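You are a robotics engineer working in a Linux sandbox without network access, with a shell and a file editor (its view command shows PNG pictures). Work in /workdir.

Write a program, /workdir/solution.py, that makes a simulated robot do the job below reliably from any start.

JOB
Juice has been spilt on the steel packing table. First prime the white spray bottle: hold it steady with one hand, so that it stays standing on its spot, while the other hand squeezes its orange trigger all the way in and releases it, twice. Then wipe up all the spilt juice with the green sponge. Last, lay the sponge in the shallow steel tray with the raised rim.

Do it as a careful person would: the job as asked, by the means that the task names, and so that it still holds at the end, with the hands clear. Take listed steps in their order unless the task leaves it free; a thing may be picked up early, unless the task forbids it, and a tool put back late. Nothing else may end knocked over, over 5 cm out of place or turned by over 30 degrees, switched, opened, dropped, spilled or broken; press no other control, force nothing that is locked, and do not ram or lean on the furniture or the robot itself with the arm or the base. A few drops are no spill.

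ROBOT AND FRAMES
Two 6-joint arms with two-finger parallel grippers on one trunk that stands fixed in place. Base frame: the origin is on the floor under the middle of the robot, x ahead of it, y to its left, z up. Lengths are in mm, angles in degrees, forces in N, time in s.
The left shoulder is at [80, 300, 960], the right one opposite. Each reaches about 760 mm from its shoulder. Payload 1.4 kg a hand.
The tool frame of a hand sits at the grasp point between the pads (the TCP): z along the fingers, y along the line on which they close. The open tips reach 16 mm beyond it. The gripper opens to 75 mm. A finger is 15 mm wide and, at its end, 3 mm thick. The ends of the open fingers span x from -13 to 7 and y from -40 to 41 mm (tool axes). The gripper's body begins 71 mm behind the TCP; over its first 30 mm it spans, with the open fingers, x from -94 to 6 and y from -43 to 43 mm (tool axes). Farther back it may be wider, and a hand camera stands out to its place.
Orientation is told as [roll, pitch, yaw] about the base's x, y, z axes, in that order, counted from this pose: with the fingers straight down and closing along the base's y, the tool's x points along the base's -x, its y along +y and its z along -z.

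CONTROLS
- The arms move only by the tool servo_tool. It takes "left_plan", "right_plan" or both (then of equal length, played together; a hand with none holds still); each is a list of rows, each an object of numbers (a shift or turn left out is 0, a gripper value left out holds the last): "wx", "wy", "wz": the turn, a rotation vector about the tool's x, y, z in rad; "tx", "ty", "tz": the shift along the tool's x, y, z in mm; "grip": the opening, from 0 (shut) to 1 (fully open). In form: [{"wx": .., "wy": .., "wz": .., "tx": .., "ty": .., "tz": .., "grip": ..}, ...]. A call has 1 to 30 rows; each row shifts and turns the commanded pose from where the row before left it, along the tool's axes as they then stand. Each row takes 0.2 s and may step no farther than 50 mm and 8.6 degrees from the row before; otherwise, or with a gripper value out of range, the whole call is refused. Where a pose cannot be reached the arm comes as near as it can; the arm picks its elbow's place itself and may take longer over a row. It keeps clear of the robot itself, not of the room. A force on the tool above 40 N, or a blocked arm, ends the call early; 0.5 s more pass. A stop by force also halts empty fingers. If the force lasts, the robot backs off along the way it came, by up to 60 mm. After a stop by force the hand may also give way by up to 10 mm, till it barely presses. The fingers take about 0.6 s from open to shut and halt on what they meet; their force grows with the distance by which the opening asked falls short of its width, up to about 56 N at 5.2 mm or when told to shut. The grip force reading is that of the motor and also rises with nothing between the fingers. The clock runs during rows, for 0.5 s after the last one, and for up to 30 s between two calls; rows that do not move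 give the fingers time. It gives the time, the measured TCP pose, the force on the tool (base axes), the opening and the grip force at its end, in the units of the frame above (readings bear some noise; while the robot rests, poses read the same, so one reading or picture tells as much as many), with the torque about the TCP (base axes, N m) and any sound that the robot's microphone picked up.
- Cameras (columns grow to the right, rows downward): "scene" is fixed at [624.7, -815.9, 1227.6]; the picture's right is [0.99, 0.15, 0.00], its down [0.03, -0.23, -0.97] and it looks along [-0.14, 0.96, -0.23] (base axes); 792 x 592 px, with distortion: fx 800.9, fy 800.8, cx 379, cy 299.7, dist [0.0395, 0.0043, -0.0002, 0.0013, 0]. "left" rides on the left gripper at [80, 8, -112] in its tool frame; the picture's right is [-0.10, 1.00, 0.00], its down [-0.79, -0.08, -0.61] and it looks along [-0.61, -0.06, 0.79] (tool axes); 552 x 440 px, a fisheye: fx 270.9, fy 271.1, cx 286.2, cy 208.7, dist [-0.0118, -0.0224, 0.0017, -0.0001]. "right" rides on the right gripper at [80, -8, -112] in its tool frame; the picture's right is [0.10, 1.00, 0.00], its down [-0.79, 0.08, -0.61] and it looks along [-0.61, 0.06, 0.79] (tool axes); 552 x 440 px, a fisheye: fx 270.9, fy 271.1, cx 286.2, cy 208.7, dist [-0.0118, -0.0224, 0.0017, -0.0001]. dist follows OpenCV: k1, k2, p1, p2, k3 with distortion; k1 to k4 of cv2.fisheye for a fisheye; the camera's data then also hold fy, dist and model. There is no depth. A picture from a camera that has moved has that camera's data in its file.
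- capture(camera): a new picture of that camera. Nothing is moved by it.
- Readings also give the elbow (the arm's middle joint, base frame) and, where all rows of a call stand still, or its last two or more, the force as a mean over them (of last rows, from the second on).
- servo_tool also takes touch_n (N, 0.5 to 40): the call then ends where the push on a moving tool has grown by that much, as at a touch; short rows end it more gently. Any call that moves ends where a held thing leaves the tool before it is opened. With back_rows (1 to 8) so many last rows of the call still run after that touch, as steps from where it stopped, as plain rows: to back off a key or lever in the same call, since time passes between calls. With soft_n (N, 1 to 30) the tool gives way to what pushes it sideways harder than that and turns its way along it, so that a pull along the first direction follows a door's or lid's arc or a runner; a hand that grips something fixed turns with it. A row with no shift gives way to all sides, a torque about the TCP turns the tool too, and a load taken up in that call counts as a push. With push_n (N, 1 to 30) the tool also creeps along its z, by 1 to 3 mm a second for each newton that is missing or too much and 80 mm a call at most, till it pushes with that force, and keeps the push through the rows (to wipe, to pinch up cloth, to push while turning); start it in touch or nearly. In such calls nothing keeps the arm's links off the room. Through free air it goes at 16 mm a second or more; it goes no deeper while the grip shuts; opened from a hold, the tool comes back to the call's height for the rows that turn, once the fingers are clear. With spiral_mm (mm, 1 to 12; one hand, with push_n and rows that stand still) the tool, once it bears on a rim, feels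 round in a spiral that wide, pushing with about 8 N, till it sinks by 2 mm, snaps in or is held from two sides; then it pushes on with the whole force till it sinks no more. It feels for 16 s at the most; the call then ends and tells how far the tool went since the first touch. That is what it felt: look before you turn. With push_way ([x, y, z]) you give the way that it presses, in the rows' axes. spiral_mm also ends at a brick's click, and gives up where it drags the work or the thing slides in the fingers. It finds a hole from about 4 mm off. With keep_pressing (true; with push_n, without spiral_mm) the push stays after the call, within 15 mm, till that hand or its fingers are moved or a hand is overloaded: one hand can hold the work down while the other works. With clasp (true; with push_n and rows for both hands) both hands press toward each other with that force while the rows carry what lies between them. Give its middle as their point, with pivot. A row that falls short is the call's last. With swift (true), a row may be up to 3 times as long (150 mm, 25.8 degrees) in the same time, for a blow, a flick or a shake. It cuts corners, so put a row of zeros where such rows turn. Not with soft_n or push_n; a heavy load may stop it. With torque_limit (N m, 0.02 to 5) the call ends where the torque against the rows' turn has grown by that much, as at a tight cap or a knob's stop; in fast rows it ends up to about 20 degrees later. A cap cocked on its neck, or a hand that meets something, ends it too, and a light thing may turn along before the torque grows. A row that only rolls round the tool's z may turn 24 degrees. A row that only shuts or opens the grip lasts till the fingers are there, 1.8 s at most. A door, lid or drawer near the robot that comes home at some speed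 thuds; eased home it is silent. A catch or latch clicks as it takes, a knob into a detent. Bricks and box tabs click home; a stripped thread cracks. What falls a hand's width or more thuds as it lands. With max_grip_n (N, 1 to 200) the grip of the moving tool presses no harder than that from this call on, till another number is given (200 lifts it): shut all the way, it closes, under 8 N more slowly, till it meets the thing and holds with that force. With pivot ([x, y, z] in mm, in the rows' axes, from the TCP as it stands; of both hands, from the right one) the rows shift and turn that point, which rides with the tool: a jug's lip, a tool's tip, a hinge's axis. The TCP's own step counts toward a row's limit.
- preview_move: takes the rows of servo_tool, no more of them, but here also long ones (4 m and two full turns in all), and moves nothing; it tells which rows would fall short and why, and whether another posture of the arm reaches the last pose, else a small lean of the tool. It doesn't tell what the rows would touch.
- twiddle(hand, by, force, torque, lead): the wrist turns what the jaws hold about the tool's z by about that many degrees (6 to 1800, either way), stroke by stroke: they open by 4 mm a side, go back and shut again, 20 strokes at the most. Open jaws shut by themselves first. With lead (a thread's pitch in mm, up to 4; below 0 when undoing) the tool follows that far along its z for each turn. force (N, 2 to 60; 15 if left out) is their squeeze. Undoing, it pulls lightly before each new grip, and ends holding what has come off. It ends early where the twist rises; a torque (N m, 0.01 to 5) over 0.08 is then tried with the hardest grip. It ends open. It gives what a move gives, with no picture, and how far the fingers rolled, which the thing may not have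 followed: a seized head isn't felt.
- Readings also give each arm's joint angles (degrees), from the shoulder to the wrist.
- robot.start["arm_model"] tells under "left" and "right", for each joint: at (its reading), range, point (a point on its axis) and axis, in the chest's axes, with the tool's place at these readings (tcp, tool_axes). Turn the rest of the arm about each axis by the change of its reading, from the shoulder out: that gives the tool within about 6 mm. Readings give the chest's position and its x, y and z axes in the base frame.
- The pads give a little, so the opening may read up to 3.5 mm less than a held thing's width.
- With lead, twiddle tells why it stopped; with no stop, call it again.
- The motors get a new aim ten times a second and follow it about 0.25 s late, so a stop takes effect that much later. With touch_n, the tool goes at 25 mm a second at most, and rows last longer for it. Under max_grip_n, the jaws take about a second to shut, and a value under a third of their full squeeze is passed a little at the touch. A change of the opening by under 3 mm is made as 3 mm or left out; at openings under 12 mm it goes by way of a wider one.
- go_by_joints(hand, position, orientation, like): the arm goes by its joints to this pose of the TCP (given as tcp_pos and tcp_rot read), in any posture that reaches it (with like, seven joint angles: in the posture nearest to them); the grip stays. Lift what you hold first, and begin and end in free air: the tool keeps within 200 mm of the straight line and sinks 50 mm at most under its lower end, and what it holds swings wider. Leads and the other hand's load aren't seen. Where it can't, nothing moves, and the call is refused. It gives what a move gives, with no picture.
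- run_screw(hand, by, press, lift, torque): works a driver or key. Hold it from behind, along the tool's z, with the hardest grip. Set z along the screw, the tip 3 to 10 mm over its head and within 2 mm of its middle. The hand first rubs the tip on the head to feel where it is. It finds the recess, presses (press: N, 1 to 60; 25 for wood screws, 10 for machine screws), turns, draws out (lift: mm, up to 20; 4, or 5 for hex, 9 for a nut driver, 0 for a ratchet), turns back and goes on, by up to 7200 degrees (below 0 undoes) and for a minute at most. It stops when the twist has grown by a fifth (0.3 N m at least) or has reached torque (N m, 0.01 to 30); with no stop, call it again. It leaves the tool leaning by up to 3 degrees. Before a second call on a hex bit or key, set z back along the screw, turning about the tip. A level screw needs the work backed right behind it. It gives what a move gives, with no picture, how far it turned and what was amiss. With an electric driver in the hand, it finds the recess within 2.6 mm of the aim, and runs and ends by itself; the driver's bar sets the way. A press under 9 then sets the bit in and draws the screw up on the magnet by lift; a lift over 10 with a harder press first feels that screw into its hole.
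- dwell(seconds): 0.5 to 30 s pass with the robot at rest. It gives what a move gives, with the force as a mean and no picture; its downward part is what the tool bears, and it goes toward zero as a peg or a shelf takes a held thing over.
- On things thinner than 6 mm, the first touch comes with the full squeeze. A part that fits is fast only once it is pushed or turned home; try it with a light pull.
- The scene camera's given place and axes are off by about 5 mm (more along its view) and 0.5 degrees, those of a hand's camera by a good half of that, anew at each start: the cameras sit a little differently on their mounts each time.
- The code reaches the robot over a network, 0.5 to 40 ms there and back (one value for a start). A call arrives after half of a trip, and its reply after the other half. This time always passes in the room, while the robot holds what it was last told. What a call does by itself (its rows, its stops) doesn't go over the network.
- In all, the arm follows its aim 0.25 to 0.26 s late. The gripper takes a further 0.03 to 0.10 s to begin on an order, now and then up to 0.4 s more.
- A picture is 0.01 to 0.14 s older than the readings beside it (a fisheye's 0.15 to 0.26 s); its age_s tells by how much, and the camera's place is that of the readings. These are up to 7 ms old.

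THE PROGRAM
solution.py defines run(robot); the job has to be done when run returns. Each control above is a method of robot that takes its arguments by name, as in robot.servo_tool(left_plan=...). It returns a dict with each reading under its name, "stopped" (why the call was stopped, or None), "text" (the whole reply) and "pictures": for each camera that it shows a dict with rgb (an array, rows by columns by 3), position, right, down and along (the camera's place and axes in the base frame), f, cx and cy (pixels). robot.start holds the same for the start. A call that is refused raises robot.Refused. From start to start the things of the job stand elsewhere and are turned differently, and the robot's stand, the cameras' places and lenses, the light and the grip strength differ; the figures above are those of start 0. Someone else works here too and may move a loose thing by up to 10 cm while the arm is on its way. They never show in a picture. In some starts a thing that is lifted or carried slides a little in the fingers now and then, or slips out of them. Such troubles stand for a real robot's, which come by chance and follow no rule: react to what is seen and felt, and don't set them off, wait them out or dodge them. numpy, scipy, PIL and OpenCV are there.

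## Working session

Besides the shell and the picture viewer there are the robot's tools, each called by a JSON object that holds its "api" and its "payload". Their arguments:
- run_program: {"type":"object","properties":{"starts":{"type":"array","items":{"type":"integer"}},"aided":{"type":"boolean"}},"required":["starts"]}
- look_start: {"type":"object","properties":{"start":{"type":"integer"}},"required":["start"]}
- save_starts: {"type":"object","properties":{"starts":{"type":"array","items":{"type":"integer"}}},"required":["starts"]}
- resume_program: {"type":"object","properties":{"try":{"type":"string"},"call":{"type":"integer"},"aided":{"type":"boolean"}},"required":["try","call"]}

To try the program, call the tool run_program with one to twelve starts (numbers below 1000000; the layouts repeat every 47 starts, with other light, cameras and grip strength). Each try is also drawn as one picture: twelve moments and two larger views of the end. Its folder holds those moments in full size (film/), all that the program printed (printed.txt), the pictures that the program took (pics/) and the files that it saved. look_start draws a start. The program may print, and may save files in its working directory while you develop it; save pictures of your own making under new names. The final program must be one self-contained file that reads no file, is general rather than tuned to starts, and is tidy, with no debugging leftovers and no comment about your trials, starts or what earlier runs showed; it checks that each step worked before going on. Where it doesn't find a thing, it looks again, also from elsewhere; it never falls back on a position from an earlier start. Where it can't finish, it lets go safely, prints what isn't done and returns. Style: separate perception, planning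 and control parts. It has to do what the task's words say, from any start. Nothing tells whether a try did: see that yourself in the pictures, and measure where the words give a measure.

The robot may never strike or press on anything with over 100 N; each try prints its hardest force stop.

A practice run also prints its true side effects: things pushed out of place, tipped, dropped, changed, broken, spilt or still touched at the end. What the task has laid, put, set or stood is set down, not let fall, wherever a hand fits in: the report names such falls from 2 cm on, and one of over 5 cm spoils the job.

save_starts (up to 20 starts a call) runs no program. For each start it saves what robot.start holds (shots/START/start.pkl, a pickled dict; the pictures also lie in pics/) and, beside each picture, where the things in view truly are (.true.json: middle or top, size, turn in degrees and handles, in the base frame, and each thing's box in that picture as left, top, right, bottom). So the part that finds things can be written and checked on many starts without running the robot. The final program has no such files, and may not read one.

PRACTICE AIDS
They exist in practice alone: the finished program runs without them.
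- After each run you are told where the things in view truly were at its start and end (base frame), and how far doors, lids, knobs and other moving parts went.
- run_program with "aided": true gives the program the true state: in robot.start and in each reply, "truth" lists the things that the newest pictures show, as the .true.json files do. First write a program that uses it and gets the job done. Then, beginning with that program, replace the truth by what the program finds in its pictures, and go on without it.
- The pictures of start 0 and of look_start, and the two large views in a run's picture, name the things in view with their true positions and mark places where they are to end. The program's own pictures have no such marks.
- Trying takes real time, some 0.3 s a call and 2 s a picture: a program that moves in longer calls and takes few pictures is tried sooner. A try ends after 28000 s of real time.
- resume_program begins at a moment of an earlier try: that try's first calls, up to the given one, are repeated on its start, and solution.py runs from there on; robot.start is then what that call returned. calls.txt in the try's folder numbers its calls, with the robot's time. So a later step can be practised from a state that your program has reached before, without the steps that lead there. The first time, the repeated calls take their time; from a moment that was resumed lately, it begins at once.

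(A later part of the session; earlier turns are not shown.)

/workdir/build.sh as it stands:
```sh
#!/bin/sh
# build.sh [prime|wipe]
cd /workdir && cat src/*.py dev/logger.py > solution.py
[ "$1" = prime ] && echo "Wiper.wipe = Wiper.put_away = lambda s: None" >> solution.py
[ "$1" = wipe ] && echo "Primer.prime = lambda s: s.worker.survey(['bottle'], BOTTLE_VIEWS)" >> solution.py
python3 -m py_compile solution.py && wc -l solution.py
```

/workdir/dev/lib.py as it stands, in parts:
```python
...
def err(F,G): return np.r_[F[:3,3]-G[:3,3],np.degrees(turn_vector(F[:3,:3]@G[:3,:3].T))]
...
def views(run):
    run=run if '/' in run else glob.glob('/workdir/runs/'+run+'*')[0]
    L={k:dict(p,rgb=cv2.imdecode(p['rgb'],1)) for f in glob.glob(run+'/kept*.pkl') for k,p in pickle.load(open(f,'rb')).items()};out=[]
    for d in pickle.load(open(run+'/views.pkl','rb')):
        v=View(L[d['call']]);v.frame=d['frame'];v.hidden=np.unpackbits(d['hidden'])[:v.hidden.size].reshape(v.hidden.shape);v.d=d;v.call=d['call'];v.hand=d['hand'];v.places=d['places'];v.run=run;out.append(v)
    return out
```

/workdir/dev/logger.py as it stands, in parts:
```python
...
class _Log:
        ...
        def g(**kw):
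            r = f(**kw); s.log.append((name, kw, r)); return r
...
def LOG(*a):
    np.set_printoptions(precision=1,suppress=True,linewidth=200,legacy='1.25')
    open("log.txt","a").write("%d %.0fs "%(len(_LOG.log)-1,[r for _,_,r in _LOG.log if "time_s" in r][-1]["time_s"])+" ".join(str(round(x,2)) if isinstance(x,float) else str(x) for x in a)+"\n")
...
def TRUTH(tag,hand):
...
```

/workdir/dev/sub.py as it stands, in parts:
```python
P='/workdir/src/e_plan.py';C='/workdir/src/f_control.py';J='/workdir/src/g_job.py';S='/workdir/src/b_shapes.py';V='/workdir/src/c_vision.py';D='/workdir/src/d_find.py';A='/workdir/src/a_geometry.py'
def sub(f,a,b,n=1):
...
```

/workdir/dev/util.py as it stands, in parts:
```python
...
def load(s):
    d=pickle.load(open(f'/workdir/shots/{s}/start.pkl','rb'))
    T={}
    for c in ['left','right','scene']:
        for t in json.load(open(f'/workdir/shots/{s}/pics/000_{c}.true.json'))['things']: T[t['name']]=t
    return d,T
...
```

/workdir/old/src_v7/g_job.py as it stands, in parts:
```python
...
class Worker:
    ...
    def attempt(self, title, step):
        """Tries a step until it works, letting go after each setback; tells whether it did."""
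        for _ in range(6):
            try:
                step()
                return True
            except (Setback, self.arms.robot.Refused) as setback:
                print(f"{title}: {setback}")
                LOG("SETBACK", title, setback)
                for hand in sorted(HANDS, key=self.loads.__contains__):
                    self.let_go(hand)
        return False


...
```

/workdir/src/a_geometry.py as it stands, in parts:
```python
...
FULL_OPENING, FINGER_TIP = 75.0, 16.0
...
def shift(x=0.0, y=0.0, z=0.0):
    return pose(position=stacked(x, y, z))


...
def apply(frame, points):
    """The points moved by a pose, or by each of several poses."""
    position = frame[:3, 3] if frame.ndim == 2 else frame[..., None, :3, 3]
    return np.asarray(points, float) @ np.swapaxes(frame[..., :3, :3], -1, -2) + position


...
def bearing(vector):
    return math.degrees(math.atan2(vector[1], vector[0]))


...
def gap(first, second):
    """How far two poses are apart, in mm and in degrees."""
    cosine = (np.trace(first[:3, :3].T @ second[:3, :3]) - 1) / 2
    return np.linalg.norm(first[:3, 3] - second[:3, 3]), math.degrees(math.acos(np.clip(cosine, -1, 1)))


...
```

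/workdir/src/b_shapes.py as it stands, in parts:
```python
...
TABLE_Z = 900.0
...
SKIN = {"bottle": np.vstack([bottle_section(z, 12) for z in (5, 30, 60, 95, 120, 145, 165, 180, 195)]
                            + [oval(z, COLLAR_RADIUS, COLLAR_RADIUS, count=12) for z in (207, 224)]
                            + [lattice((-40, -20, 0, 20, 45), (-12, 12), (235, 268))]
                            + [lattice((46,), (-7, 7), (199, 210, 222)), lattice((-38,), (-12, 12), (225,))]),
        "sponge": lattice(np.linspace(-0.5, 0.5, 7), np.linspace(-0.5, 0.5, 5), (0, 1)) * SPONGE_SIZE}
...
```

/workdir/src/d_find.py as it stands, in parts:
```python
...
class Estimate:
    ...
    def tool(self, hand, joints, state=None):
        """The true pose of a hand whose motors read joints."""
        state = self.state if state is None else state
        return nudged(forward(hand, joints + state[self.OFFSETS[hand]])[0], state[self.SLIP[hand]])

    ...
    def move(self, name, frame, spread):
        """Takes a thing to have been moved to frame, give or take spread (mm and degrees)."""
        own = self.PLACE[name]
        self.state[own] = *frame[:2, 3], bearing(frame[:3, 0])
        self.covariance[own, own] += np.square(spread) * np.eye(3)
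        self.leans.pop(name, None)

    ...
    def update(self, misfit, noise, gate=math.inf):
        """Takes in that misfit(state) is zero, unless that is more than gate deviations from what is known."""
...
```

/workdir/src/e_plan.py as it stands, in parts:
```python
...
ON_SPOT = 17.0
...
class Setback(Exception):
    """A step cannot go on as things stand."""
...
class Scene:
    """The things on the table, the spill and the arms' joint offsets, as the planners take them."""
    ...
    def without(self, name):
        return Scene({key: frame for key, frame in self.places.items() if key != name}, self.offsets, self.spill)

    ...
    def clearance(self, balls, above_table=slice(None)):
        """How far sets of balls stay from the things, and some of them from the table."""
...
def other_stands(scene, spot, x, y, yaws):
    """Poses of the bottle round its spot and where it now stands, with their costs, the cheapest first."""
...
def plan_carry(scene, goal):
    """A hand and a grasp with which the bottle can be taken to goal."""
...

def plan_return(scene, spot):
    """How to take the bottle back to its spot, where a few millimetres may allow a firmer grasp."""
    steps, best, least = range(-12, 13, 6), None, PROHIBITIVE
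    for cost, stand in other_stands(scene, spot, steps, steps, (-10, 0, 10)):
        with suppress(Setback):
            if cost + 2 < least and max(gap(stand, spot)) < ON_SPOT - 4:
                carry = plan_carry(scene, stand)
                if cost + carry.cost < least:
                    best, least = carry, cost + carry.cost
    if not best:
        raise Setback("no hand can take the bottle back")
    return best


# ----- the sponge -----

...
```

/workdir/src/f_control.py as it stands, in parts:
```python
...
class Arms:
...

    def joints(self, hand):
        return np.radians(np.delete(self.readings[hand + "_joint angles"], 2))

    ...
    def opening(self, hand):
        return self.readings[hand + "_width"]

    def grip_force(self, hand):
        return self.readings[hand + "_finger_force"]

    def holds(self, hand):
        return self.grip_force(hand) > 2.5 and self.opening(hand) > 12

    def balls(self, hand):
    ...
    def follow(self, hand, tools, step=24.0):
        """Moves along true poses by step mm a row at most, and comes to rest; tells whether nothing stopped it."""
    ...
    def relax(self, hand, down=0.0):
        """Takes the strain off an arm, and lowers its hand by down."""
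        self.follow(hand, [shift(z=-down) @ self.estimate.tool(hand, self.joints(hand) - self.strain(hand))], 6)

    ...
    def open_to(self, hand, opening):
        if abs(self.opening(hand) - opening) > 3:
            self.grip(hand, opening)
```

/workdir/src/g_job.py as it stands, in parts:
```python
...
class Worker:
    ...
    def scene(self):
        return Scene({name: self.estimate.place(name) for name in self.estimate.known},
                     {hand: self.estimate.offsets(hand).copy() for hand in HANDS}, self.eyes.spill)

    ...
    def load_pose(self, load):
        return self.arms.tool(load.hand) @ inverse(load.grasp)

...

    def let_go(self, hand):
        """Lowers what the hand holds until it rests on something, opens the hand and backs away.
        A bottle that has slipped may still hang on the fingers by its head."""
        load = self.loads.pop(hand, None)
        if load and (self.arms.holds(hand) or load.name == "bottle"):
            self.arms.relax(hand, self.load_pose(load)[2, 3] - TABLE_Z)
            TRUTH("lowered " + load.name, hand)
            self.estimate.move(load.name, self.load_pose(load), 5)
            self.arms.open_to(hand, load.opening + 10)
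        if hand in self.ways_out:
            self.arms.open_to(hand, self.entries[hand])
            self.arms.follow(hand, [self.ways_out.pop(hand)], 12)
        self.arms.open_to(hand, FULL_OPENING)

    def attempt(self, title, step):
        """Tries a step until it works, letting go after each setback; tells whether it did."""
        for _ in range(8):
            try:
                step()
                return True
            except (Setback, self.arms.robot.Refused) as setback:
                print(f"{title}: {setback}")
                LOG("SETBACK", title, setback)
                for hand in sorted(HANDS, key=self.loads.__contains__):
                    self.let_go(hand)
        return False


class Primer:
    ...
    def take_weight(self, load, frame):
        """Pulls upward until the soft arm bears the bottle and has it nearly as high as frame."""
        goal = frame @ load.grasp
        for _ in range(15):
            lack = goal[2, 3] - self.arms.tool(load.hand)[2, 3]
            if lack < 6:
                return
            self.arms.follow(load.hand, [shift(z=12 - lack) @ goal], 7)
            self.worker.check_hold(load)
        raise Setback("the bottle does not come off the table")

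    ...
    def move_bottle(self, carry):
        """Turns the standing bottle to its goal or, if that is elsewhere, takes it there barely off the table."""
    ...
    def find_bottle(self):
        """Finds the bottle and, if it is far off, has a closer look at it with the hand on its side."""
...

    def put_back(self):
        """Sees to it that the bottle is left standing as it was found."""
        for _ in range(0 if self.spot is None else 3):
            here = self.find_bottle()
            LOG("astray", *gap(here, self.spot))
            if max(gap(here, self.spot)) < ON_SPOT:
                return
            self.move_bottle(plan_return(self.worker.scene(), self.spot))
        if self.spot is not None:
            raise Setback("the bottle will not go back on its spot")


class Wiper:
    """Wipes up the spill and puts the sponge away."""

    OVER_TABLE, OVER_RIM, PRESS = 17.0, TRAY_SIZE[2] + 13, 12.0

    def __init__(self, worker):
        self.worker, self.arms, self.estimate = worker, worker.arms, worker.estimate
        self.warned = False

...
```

View /workdir/runs/039_start48/film.png

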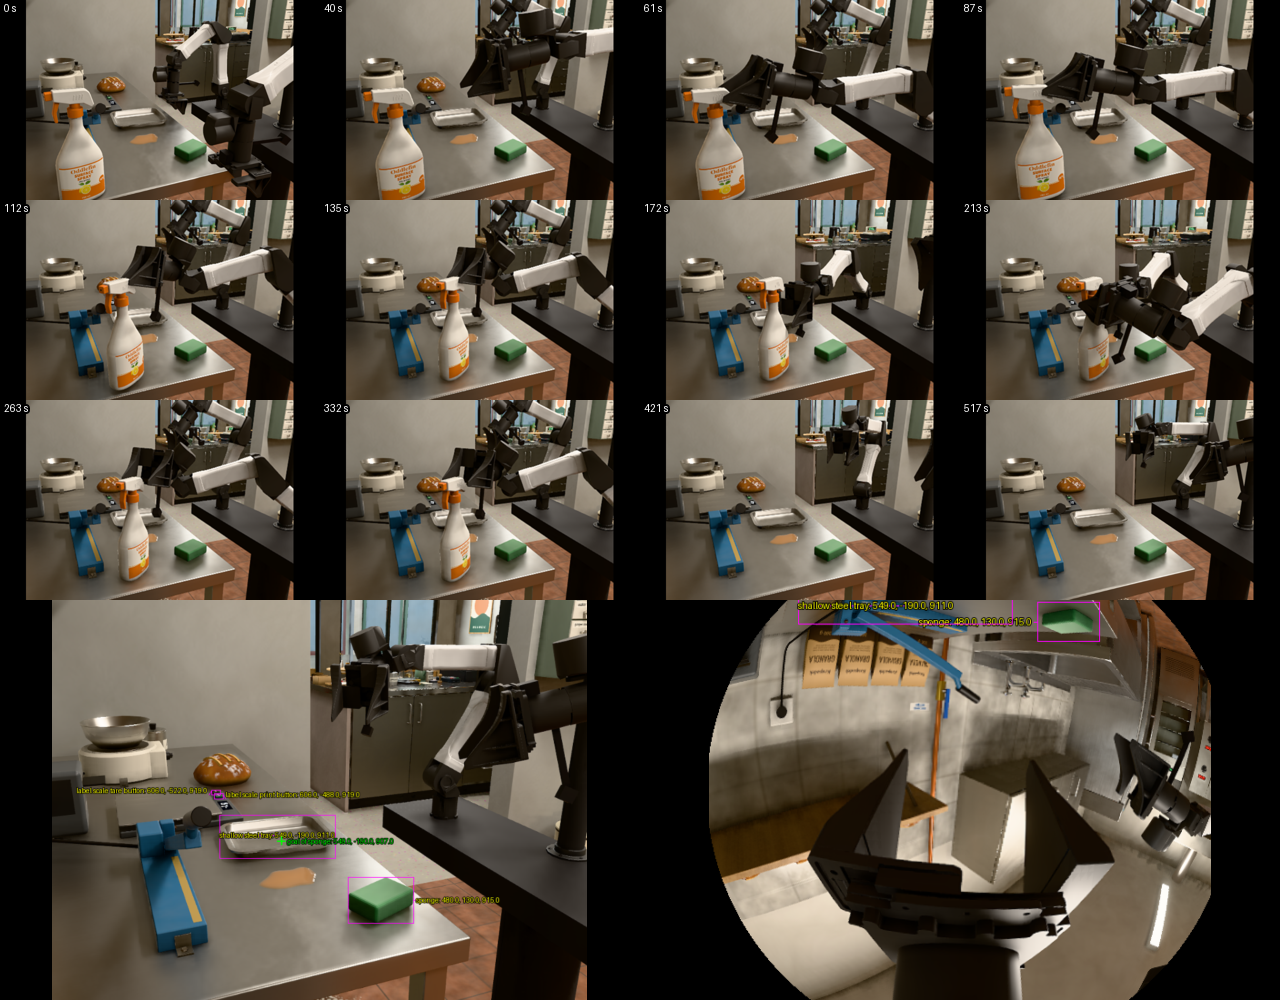

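```bash
cd /workdir && cat > dev/calls.py <<'E'
import pickle,sys,glob
run=glob.glob('/workdir/runs/'+sys.argv[1]+'*')[0];h='right' if len(sys.argv)>4 else 'left'
m=pickle.load(open(run+'/moves.pkl','rb'))
for i in range(int(sys.argv[2]),min(int(sys.argv[3]),len(m))):
    a,kw,r=m[i]
    T={t['name']:t for t in r.get('truth',[])};b=T.get('spray bottle')
    if h+'_width' in r:
        p=kw.get(h+'_plan',[])
        print(i,len(p),round(r['time_s'],1),r[h+'_tcp_pos'],r[h+'_tcp_rot'],r[h+'_width'],r[h+'_finger_force'],r[h+'_ft_force'],(r['stopped'] or '')[:20],b and (b['centre'],b.get('tilt')),[l for l in r['text'].split('\n') if 'heard' in l] or '')
E
python3 dev/calls.py 020_start308 128 145; echo; python3 dev/calls.py 039_start89 33 58; echo;  python3 dev/calls.py 039_start116 34 56
```

```text
33 2 56.0 [782.6, 180.1, 1167.1] [-170.2, -75.2, 172.0] 23.9 47.4 [-3.1, -0.3, 0.5]  ([820.0, 183.0, 1035.0], 0) 
35 3 57.5 [784.8, 181.7, 1168.8] [-170.2, -75.9, 172.2] 23.9 47.3 [-8.3, 1.7, -3.2]  ([821.0, 183.0, 1035.0], 0) 
36 3 59.0 [784.2, 182.5, 1172.4] [-171.8, -76.8, 173.8] 23.9 47.9 [9.3, -1.2, 1.0]  ([819.0, 182.0, 1035.0], 1) 
37 3 60.1 [783.3, 179.8, 1171.1] [-171.4, -76.8, 173.2] 23.9 46.9 [0.1, 0.2, -1.3]  ([819.0, 182.0, 1035.0], 1) 
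38 3 61.2 [782.8, 180.8, 1172.7] [-171.5, -76.7, 173.4] 23.9 47.2 [9.6, -0.3, -1.4]  ([819.0, 182.0, 1035.0], 1) 
39 3 62.3 [782.5, 179.6, 1172.3] [-170.8, -76.7, 172.7] 23.9 47.3 [3.5, -0.2, -3.7]  ([819.0, 182.0, 1035.0], 1) 
40 3 63.4 [782.3, 181.6, 1173.0] [-170.7, -76.7, 172.7] 23.9 47.8 [7.3, -2.2, -2.5]  ([819.0, 182.0, 1035.0], 1) 
41 3 64.6 [782.0, 181.8, 1174.0] [-170.7, -76.9, 172.8] 23.9 47.5 [9.8, -2.4, -1.9]  ([818.0, 182.0, 1035.0], 1) 
42 3 65.7 [780.4, 182.4, 1175.3] [-171.0, -77.6, 173.0] 23.9 47.8 [-1.2, 1.9, -6.2]  ([815.0, 181.0, 1036.0], 2) 
43 3 66.8 [780.2, 180.0, 1175.4] [-171.1, -77.4, 172.9] 23.9 47.8 [6.7, -2.4, -3.0]  ([815.0, 181.0, 1036.0], 1) 
44 3 67.9 [780.9, 182.9, 1175.9] [-170.7, -77.0, 172.7] 23.9 47.8 [-6.5, 2.8, -8.2]  ([816.0, 180.0, 1036.0], 1) 
45 3 69.0 [780.4, 179.1, 1176.4] [-171.4, -77.1, 172.9] 23.9 47.5 [-1.1, 1.3, -5.7]  ([815.0, 177.0, 1036.0], 1) 
46 3 70.2 [781.0, 178.4, 1175.9] [-170.8, -76.4, 172.5] 23.9 48.1 [8.5, -1.7, -3.6]  ([818.0, 177.0, 1035.0], 1) 
47 3 71.3 [781.3, 178.9, 1175.8] [-170.8, -76.0, 172.5] 23.9 47.3 [12.0, -2.8, -4.2]  ([819.0, 177.0, 1035.0], 0) 
48 3 72.4 [779.8, 180.5, 1175.6] [-171.2, -76.6, 172.8] 23.9 47.7 [-4.0, 0.4, -9.6]  ([817.0, 180.0, 1035.0], 1) 
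49 3 73.5 [778.6, 181.6, 1177.3] [-171.1, -76.5, 172.8] 23.9 47.4 [-0.6, -1.6, -9.3]  ([816.0, 182.0, 1037.0], 1) 
50 3 74.7 [776.8, 183.9, 1185.9] [-170.3, -75.6, 172.6] 23.9 47.7 [1.2, 0.4, -10.9]  ([816.0, 184.0, 1045.0], 0) 
51 30 81.2 [778.9, 183.5, 1167.0] [-170.4, -76.6, 172.8] 23.9 48.3 [-11.6, 2.6, -1.5]  ([816.0, 186.0, 1035.0], 0) 
53 2 82.3 [778.7, 183.6, 1170.1] [-170.1, -75.9, 172.6] 33.8 0.1 [-6.9, 1.2, -0.3]  ([815.0, 187.0, 1035.0], 0) 
54 2 83.5 [779.9, 183.7, 1166.9] [-170.2, -76.1, 172.8] 75.0 0.2 [-8.0, 1.2, -2.3]  ([815.0, 187.0, 1035.0], 0) 
55 8 85.6 [699.7, 182.8, 1144.9] [-170.4, -75.8, 171.8] 75.0 0.0 [6.0, -1.2, 0.6]  ([815.0, 187.0, 1035.0], 0) 
56 17 89.5 [356.8, 227.3, 1161.8] [-1.1, -70.7, -5.8] 75.0 0.1 [1.9, -0.1, 2.8]  ([815.0, 187.0, 1035.0], 0) 
57 0 92.5 [356.9, 227.4, 1161.8] [-1.1, -70.7, -5.8] 75.0 0.1 [2.2, -0.3, 2.1]  ([815.0, 187.0, 1035.0], 0) 

34 2 58.7 [797.4, 210.2, 1147.8] [179.8, -75.2, -173.7] 23.8 42.4 [1.7, 0.4, 0.1]  ([822.0, 212.0, 1035.0], 0) 
36 3 60.3 [796.8, 210.6, 1148.7] [178.9, -76.0, -172.7] 23.8 42.2 [2.7, -0.3, -1.0]  ([822.0, 212.0, 1035.0], 0) 
37 3 61.4 [796.4, 210.5, 1149.1] [178.4, -76.1, -172.4] 23.8 42.0 [7.3, -1.4, -0.9]  ([822.0, 212.0, 1035.0], 0) 
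38 3 62.5 [795.4, 209.8, 1149.1] [178.2, -76.3, -172.3] 23.8 41.9 [14.8, -3.8, -0.4]  ([821.0, 212.0, 1035.0], 0) 
39 3 63.6 [794.5, 210.5, 1149.2] [177.8, -76.8, -172.0] 23.8 41.8 [5.8, -1.5, -2.3]  ([819.0, 212.0, 1035.0], 0) 
40 3 64.8 [792.9, 212.4, 1150.4] [176.9, -77.6, -170.8] 23.8 41.7 [14.4, -3.4, -0.9]  ([816.0, 213.0, 1035.0], 1) 
41 3 65.9 [792.5, 208.8, 1149.9] [176.9, -77.2, -171.0] 23.8 42.0 [4.8, -1.1, -1.4]  ([817.0, 213.0, 1035.0], 1) 
42 3 67.0 [793.3, 211.9, 1151.0] [177.0, -77.1, -170.8] 23.8 41.4 [-8.1, 1.6, -6.9]  ([817.0, 213.0, 1035.0], 1) 
43 3 68.1 [793.7, 212.2, 1151.0] [177.4, -76.6, -171.3] 23.8 41.7 [1.0, 0.0, -4.2]  ([818.0, 213.0, 1035.0], 0) 
44 3 69.2 [793.6, 208.8, 1152.4] [177.4, -76.7, -171.5] 23.8 41.5 [10.8, -1.3, -2.4]  ([819.0, 213.0, 1035.0], 0) 
45 3 70.4 [794.5, 212.2, 1151.3] [178.4, -76.1, -172.2] 23.8 41.1 [4.6, -2.2, -3.9]  ([820.0, 213.0, 1035.0], 0) 
46 3 71.5 [793.7, 209.8, 1152.1] [178.5, -75.9, -172.6] 23.8 41.9 [17.6, -4.2, -3.6]  ([819.0, 213.0, 1035.0], 0) 
47 3 72.6 [793.8, 212.7, 1152.3] [179.0, -76.4, -172.7] 23.8 42.1 [10.7, -2.7, -4.9]  ([818.0, 213.0, 1035.0], 0) 
48 3 73.7 [793.0, 210.1, 1152.5] [178.7, -76.3, -172.7] 23.8 42.1 [4.9, -0.6, -8.2]  ([818.0, 213.0, 1035.0], 0) 
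49 3 74.8 [792.0, 213.1, 1153.5] [177.4, -76.9, -171.2] 23.8 41.8 [-11.2, 1.6, -11.2]  ([815.0, 214.0, 1036.0], 1) 
50 3 76.0 [791.3, 210.3, 1156.9] [177.6, -76.2, -171.6] 23.8 41.9 [7.5, -0.5, -7.2]  ([816.0, 214.0, 1039.0], 0) 
51 3 77.1 [789.3, 213.0, 1162.5] [179.5, -75.7, -173.4] 23.8 42.1 [3.3, -1.5, -8.6]  ([815.0, 214.0, 1045.0], 0) 
52 29 83.4 [790.8, 213.8, 1147.1] [178.1, -76.9, -171.7] 23.8 42.2 [-8.7, 2.1, -0.5]  ([813.0, 215.0, 1035.0], 1) 
54 2 85.0 [790.4, 213.6, 1148.9] [178.1, -76.9, -171.7] 33.9 0.0 [-3.4, 0.3, -0.5]  ([812.0, 215.0, 1035.0], 0) 
55 2 86.1 [790.2, 213.4, 1149.0] [178.2, -76.8, -171.7] 74.5 0.0 [1.1, -0.8, 0.5]  ([812.0, 215.0, 1035.0], 0) Traceback (most recent call last):
  File "/workdir/dev/calls.py", line 3, in <module>
    m=pickle.load(open(run+'/moves.pkl','rb'))
                  ~~~~^^^^^^^^^^^^^^^^^^^^^^^
FileNotFoundError: [Errno 2] No such file or directory: '/workdir/runs/020_start308/moves.pkl'
```

```bash
cd /workdir && ls -la runs/020_start308 | head -20; grep -nE '^(12[0-9]|13[0-9]|14[0-9]) ' runs/020_start308/log.txt | cut -c1-200; sed -n 128,146p runs/020_start308/calls.txt | cut -c1-260
```

```text
total 4264
drwxr-xr-x   2 agent agent    4096 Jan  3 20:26 .
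drwxr-xr-x 193 agent agent    4096 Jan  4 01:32 ..
-rw-r--r--   1 agent agent   10324 Jan  1  1970 calls.txt
-rw-r--r--   1 agent agent 1384589 Jan  1  1970 film.png
-rw-r--r--   1 agent agent    8763 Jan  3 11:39 log.txt
-rw-r--r--   1 agent agent     679 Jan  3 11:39 printed.txt
-rw-r--r--   1 agent agent   99405 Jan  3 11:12 solution.py
-rw-r--r--   1 agent agent 2835496 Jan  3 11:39 views.pkl
35:120 174s track bottle 0.82 206 [-1.2 -0.3  0.1  0.1 -0.1 -0.2]
36:122 176s track bottle 0.81 177 [-1.4  0.7 -0.4  0.  -0.   0.8]
37:124 179s hold 27.59 30.2 32.6
38:125 179s track bottle 0.87 145 [-0.4  1.  -1.5  0.  -0.1 -0.9]
39:135 192s SETBACK priming the bottle the bottle is not in the hand
40:142 202s track sealer 0.74 216 [ 0.1 -7.7 11.3  0.1 -0.   0.8]
41:142 202s track sealer 0.8 280 [ 3.2  0.3 -0.8 -0.1 -0.   0.2]
42:142 202s find bottle [0.86, 0.85]
43:142 202s plan 8.16 right az-10 dip0 r0 z120 | az-97 dip-16 r0 z202
44:142 202s carry left az-80 dip0 r0 z187 [ 59.1 -39.4 -67.9]
45:145 215s track bottle 0.8 278 [-10.7  -3.6  -4.8  -0.2  -0.1   0.1]
46:149 219s track bottle 0.85 239 [-1.7  1.6 -1.5 -0.1 -0.1 -0.3]
128 182.9 s servo_tool
129 184.1 s servo_tool
130 185.2 s servo_tool
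131 186.3 s servo_tool
132 187.5 s servo_tool
133 189.5 s servo_tool
134 190.6 s servo_tool
135 191.6 s servo_tool
136 192.7 s servo_tool
137 195.1 s servo_tool
138 196.0 s servo_tool
139 199.4 s servo_tool
140 202.5 s servo_tool
141 202.6 s capture
142 202.8 s capture
143 211.8 s servo_tool
144 215.1 s servo_tool
145 215.2 s capture
146 216.9 s servo_tool
```

```bash
cd /workdir && cp old/src_v7/*.py src/ && python3 - <<'E'
p='src/e_plan.py';s=open(p).read()
old=s[s.index('def plan_return'):s.index('# ----- the sponge -----')]
new='''def plan_return(scene, spot):
    """The pose nearest to the bottle's spot that it can be taken to."""
    steps = (-24, -18, -12, -8, -4, 0, 4, 8, 12, 18, 24)
    for _, stand in other_stands(scene, spot, steps, steps, range(-12, 13, 6)):
        with suppress(Setback):
            if gap(stand, spot)[0] < 26 and plan_carry(scene, stand):
                return stand
    raise Setback("no hand can take the bottle back")


'''
s=s.replace(old,new);open(p,'w').write(s)
p='src/g_job.py';s=open(p).read()
s=s.replace("for _ in range(6):","for _ in range(8):").replace("for _ in range(15):","for _ in range(22):")
old=s[s.index('    def let_go'):s.index('    def attempt')]
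new='''    def let_go(self, hand):
        """Lowers what the hand holds until it rests on something, opens the hand and backs away.
        A bottle that has slipped may still hang on the fingers by its head; if it has left them,
        the soft arm has sprung up and has to get away over it."""
        load = self.loads.pop(hand, None)
        if load and load.name == "bottle" and self.arms.is_shut(hand):
            way_out = self.ways_out.pop(hand)
            self.arms.follow(hand, [shift(z=self.arms.tool(hand)[2, 3] + 10 - way_out[2, 3]) @ way_out], 12)
        elif load and (load.name == "bottle" or self.arms.holds(hand)):
            self.arms.relax(hand, self.load_pose(load)[2, 3] - TABLE_Z)
            TRUTH("lowered " + load.name, hand)
            self.estimate.move(load.name, self.load_pose(load), 5)
            self.arms.open_to(hand, load.opening + 10)
        if hand in self.ways_out:
            self.arms.open_to(hand, self.entries[hand])
            self.arms.follow(hand, [self.ways_out.pop(hand)], 12)
        self.arms.open_to(hand, FULL_OPENING)

'''
s=s.replace(old,new)
old=s[s.index('    def put_back'):s.index('class Wiper')]
new='''    def put_back(self):
        """Sees to it that the bottle is left standing as it was found."""
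        if self.spot is None:
            return
        goal = self.spot
        for _ in range(3):
            here = self.find_bottle()
            LOG("astray", *gap(here, self.spot))
            if max(gap(here, self.spot)) < max(ON_SPOT, max(gap(goal, self.spot)) + 8):
                return
            goal = plan_return(self.worker.scene(), self.spot)
            self.move_bottle(goal)
        raise Setback("the bottle will not go back on its spot")


'''
s=s.replace(old,new);open(p,'w').write(s)
p='src/f_control.py';s=open(p).read()
s=s.replace('''    def holds(self, hand):
        return self.grip_force(hand) > 2.5 and self.opening(hand) > 12
''','''    def is_shut(self, hand):
        return self.opening(hand) <= 12

    def holds(self, hand):
        return self.grip_force(hand) > 2.5 and not self.is_shut(hand)
''');open(p,'w').write(s)
E
sed -n 1,140p src/d_find.py | grep -n "class Estimate" ; grep -n "class Estimate" -A135 src/d_find.py
```

```text
220:class Estimate:
221-    """A Kalman filter over what the motors' readings miss (joint offsets, and a slip of the hand that
222-    changes with posture) and over the places of the things (x, y, yaw)."""
223-
224-    OFFSETS = {"left": slice(0, 6), "right": slice(6, 12)}
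225-    SLIP = {"left": slice(12, 18), "right": slice(18, 24)}
226-    PLACE = {"bottle": slice(24, 27), "sponge": slice(27, 30), "sealer": slice(30, 33), "tray": slice(33, 36)}
227-    SLIP_SPREAD = np.repeat([3.5, math.radians(0.4)], 3)
228-
229-    def __init__(self):
230-        self.state, self.covariance = np.zeros(36), np.eye(36)
231-        self.known, self.last_look, self.leans = set(), {}, {}
232-        for hand in HANDS:
233-            rest = solve(hand, pose(FINGERS_DOWN, (310, SIDE[hand] * TURRET_Y, 900)))[0]
234-            drift = slope(lambda offsets: forward(hand, rest + offsets)[0][:3, 3], np.zeros(6))
235-            information = np.diag(np.radians([1.5, 8, 2, 8, 6, 3]) ** -2.0) + drift.T @ drift / 4.0 ** 2
236-            self.state[self.OFFSETS[hand]] = np.radians([0, 0.5, 0.5, 0, 0, 0])
237-            self.covariance[self.OFFSETS[hand], self.OFFSETS[hand]] = np.linalg.inv(information)
238-            self.covariance[self.SLIP[hand], self.SLIP[hand]] = np.diag(self.SLIP_SPREAD ** 2)
239-
240-    def offsets(self, hand):
241-        return self.state[self.OFFSETS[hand]]
242-
243-    def tool(self, hand, joints, state=None):
244-        """The true pose of a hand whose motors read joints."""
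245-        state = self.state if state is None else state
246-        return nudged(forward(hand, joints + state[self.OFFSETS[hand]])[0], state[self.SLIP[hand]])
247-
248-    def reading(self, hand, tool):
249-        """The joints that the motors read when the hand truly is at tool."""
250-        return solve(hand, nudged(tool, -self.state[self.SLIP[hand]]))[0] - self.offsets(hand)
251-
252-    def place(self, name, state=None):
253-        x, y, yaw = (self.state if state is None else state)[self.PLACE[name]]
254-        return upright(x, y, TABLE_Z, yaw) @ self.leans.get(name, np.eye(4))
255-
256-    def move(self, name, frame, spread):
257-        """Takes a thing to have been moved to frame, give or take spread (mm and degrees)."""
258-        own = self.PLACE[name]
259-        self.state[own] = *frame[:2, 3], bearing(frame[:3, 0])
260-        self.covariance[own, own] += np.square(spread) * np.eye(3)
261-        self.leans.pop(name, None)
262-
263-    def put(self, name, frame, tilted=False):
264-        """Forgets where a thing was, and takes it to be near frame: flat on the table, unless tilted."""
265-        self.covariance[self.PLACE[name], :] = self.covariance[:, self.PLACE[name]] = 0
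266-        self.move(name, frame, (50.0, 50.0, 30.0))
267-        self.known.add(name)
268-        if tilted:
269-            self.leans[name] = inverse(self.place(name)) @ frame
270-
271-    def update(self, misfit, noise, gate=math.inf):
272-        """Takes in that misfit(state) is zero, unless that is more than gate deviations from what is known."""
273-        value, rate = misfit(self.state), slope(misfit, self.state)
274-        weight = np.linalg.inv(rate @ self.covariance @ rate.T + noise)
275-        if value @ weight @ value > gate ** 2:
276-            return False
277-        gain = self.covariance @ rate.T @ weight
278-        self.state -= gain @ value
279-        self.covariance -= gain @ rate @ self.covariance
280-        self.covariance = (self.covariance + self.covariance.T) / 2
281-        return True
282-
283-    def orient(self, hand, joints, view):
284-        """Takes in the straight edges of a new picture."""
285-        slip = self.SLIP[hand]
286-        kept = math.exp(-np.linalg.norm(joints - self.last_look.get(hand, joints)))
287-        self.state[slip] *= kept
288-        self.covariance[slip, :] *= kept
289-        self.covariance[:, slip] *= kept
290-        self.covariance[slip, slip] += np.diag((1.02 - kept ** 2) * self.SLIP_SPREAD ** 2)
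291-        self.last_look[hand] = joints
292-        rate = slope(lambda state: difference(view.camera(state), view.frame)[3:], self.state)
293-        doubt = np.degrees(np.sqrt(np.diag(rate @ self.covariance @ rate.T)))
294-        vector, information = square_up(view, np.clip(1.5 * doubt, 0.7, 4.0))
295-        noise = np.linalg.inv(information + np.eye(3)) + math.radians(0.15) ** 2 * np.eye(3)
296-        self.update(lambda state: difference(view.camera(state), view.frame)[3:] - vector, noise, 6.0)
297-        view.frame = view.camera()
298-
299-    def observe(self, name, view, sighting):
300-        """Takes in a sighting of a thing; tells whether the thing stood where it was thought to."""
301-        seen = inverse(view.frame) @ sighting.frame
302-        if name == "sponge" and gap(self.place(name), sighting.frame)[1] > 90:
303-            seen = seen @ upright(0, 0, 0, 180)
304-        sight = np.r_[0.01 * (sighting.frame[:3, 3] - view.eye), 0, 0, 0]
305-        noise = 4 * sighting.covariance + np.outer(sight, sight) + np.diag([0.3, 0.3, 0.3, 0.003, 0.003, 0.01]) ** 2
306-
307-        def misfit(state):
308-            return difference(self.place(name, state), view.camera(state) @ seen)
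309-
310-        stayed = name in self.known and self.update(misfit, noise, 5.0)
311-        if not stayed:
312-            self.put(name, view.frame @ seen)
313-            self.update(misfit, noise)
314-        view.frame = view.camera()
315-        return stayed
316-
317-
318-class Eyes:
319-    """Takes pictures with the hands' cameras and feeds what they show to the estimate."""
320-
321-    FAIR, GOOD, CLEAR = 0.48, 0.58, 0.68
322-
323-    def __init__(self, arms):
324-        self.arms, self.estimate = arms, arms.estimate
325-        self.mounts = {hand: [] for hand in HANDS}
326-        self.spill = np.zeros((0, 3))
327-
328-    def look(self, hand):
329-        arms, joints = self.arms, self.arms.joints(hand)
330-        picture = arms.robot.capture(camera=hand)["pictures"][hand]
331-        if len(self.mounts[hand]) < 3 and arms.opening(hand) > FULL_OPENING - 1:
332-            self.mounts[hand].append(camera_mount(picture, arms.read_pose(hand)))
333-        view = View(picture)
334-        given = (inverse(arms.read_pose(hand)) @ view.frame, 0.4)
335-        mount = max(self.mounts[hand] + [given], key=lambda entry: entry[1])[0]
336-        view.camera = lambda state=None: self.estimate.tool(hand, joints, state) @ mount
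337-        view.frame = view.camera()
338-        for arm in HANDS:
339-            centres, radii = arms.balls(arm)
340-            view.hide(centres, radii + (3 if arm == hand else 8))
341-        self.estimate.orient(hand, joints, view)
342-        return view
343-
344-    def screens(self, name):
345-        """The parts, with their poses, of all that may hide a thing."""
346-        return [(part, self.estimate.place(other)) for other in sorted(self.estimate.known - {name})
347-                for part in (TRAY if other == "tray" else SHAPES[other].parts)]
348-
349-    def table(self):
350-        """The hull of the spill and of all that stands on the table, which reaches at least that far."""
351-        feet = [apply(frame, part.corners) for part, frame in self.screens("spill") if part.corners[:, 2].min() < 5]
352-        return ConvexHull(np.vstack(feet + [self.spill])[:, :2])
353-
354-    def juice(self, views):
355-        """The points where the pictures show juice, and those of the spill that they do not show."""
```

```bash
cd /workdir && python3 - <<'E'
p='src/g_job.py';s=open(p).read()
old=s[s.index('    def let_go'):s.index('    def attempt')]
new='''    def set_down(self, load):
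        """Lowers a load until it rests on something. A bottle that has slipped may still hang on the fingers
        by its head; if it has left them, the soft arm has sprung up and must get away without coming down on it."""
        arms, hand = self.arms, load.hand
        arms.read()
        if arms.holds(hand) or (load.name == "bottle" and not arms.is_shut(hand)):
            arms.relax(hand, self.load_pose(load)[2, 3] - TABLE_Z)
            TRUTH("lowered " + load.name, hand)
        if arms.is_shut(hand):
            way_out = self.ways_out.pop(hand)
            arms.follow(hand, [shift(z=max(arms.tool(hand)[2, 3] + 10 - way_out[2, 3], 0)) @ way_out], 12)
            TRUTH("escaped " + load.name, hand)
        else:
            self.estimate.move(load.name, self.load_pose(load), 5)
            arms.open_to(hand, load.opening + 10)

    def let_go(self, hand):
        """Sets down what the hand holds, opens the hand and backs away."""
        if hand in self.loads:
            self.set_down(self.loads.pop(hand))
        if hand in self.ways_out:
            self.arms.open_to(hand, self.entries[hand])
            self.arms.follow(hand, [self.ways_out.pop(hand)], 12)
        self.arms.open_to(hand, FULL_OPENING)

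'''
s=s.replace(old,new);open(p,'w').write(s)
p='src/f_control.py';s=open(p).read()
s=s.replace('''    def joints(self, hand):
''','''    def read(self):
        self.readings.update(self.robot.dwell(seconds=0.5))

    def joints(self, hand):
''');open(p,'w').write(s)
E
cd dev && export OMP_NUM_THREADS=1 OPENBLAS_NUM_THREADS=1 && grep -E "hold|astray|carry" ../runs/039_start62/log.txt | head -5; cat > t69.py <<'E'
from lib import *
import time
def LOG(*a): pass
def desc(T): z=T[:3,2];return 'az%d dip%d x%d z%d'%(round(bearing(z)),round(-np.degrees(np.arcsin(z[2]))),T[0,3],T[2,3])
for run in sys.argv[1:]:
    run=glob.glob('/workdir/runs/'+run)[0];V=pickle.load(open(run+'/views.pkl','rb'));L=open(run+'/log.txt').read().split('\n')
    c=int([l for l in L if ' hold ' in l][0].split()[0]);d=[d for d in V if d['call']<c][-1];spot=d['places']['bottle'];s0=d['places']['sealer']
    for l in [l for l in L if 'astray' in l][:3]:
        c=int(l.split()[0]);d=[d for d in V if d['call']<=c][-1]
        sc=Scene(d['places'],{'left':d['state'][:6],'right':d['state'][6:12]},d['spill'])
        cl=lambda F: sc.without('bottle').clearance((apply(F[None],SKIN['bottle']),0),slice(0))[0]
        t=time.time();o='%s spot %s sealer then %s now %s clear %.0f '%(run[-12:],spot[:2,3],s0[:2,3],d['places']['sealer'][:2,3],cl(spot))
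        try:
            r=plan_return(sc,spot);h,g=plan_carry(sc,r);o+=' back %s %s clear %.0f'%(err(r,spot)[[0,1,5]],desc(g.tool),cl(r))
        except Setback as e: o+=str(e)
        print(o,'%.0fs'%(time.time()-t))
E
python3 t69.py 039_start62 039_start109 039_start156 039_start351
```

```text
12 29s carry left az175 dip-20 r0 z252 [-160.   -60.   -44.8]
37 70s hold 24.8 23.9 41.9
124 166s hold 24.8 24.1 16.9
177 229s astray 161.22 47.9
179 229s astray 161.54 48.01
/039_start62 spot [819.9 184.2] sealer then [760.6  17. ] now [763.6  18.3] clear 0  back [12.  0. -6.] az-180 dip-20 x39 z252 clear 12 2s
/039_start62 spot [819.9 184.2] sealer then [760.6  17. ] now [764.2  18.4] clear 0  back [12.  0. -6.] az-180 dip-20 x39 z252 clear 11 0s
/039_start62 spot [819.9 184.2] sealer then [760.6  17. ] now [764.6  18.3] clear 0  back [12.  0. -6.] az-180 dip-20 x39 z252 clear 11 0s
039_start109 spot [820.2 184.9] sealer then [759.7  17.9] now [763.   19.8] clear 0  back [12.  0. -6.] az-180 dip-20 x39 z252 clear 12 0s
039_start109 spot [820.2 184.9] sealer then [759.7  17.9] now [762.2  19.7] clear 1  back [12.  0. -6.] az175 dip-20 x39 z252 clear 13 0s
039_start156 spot [821.1 185.8] sealer then [760.6  18.1] now [762.5  18.7] clear 2  back [12.  0. -6.] az-175 dip-20 x39 z252 clear 14 0s
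039_start156 spot [821.1 185.8] sealer then [760.6  18.1] now [761.7  18.4] clear 3  back [12.  0. -6.] az-175 dip-20 x39 z252 clear 15 0s
039_start351 spot [822.2 213.8] sealer then [769.1  24.4] now [766.8  21.6] clear 11  back [  0.   0. -12.] az-10 dip-20 x-28 z252 clear 12 1s
039_start351 spot [822.2 213.8] sealer then [769.1  24.4] now [768.2  22.5] clear 10  back [-12.  -4.  -6.] az0 dip-20 x-27 z252 clear 6 0s
```

```bash
cd /workdir && ./build.sh prime
```

```text
2131 solution.py
```

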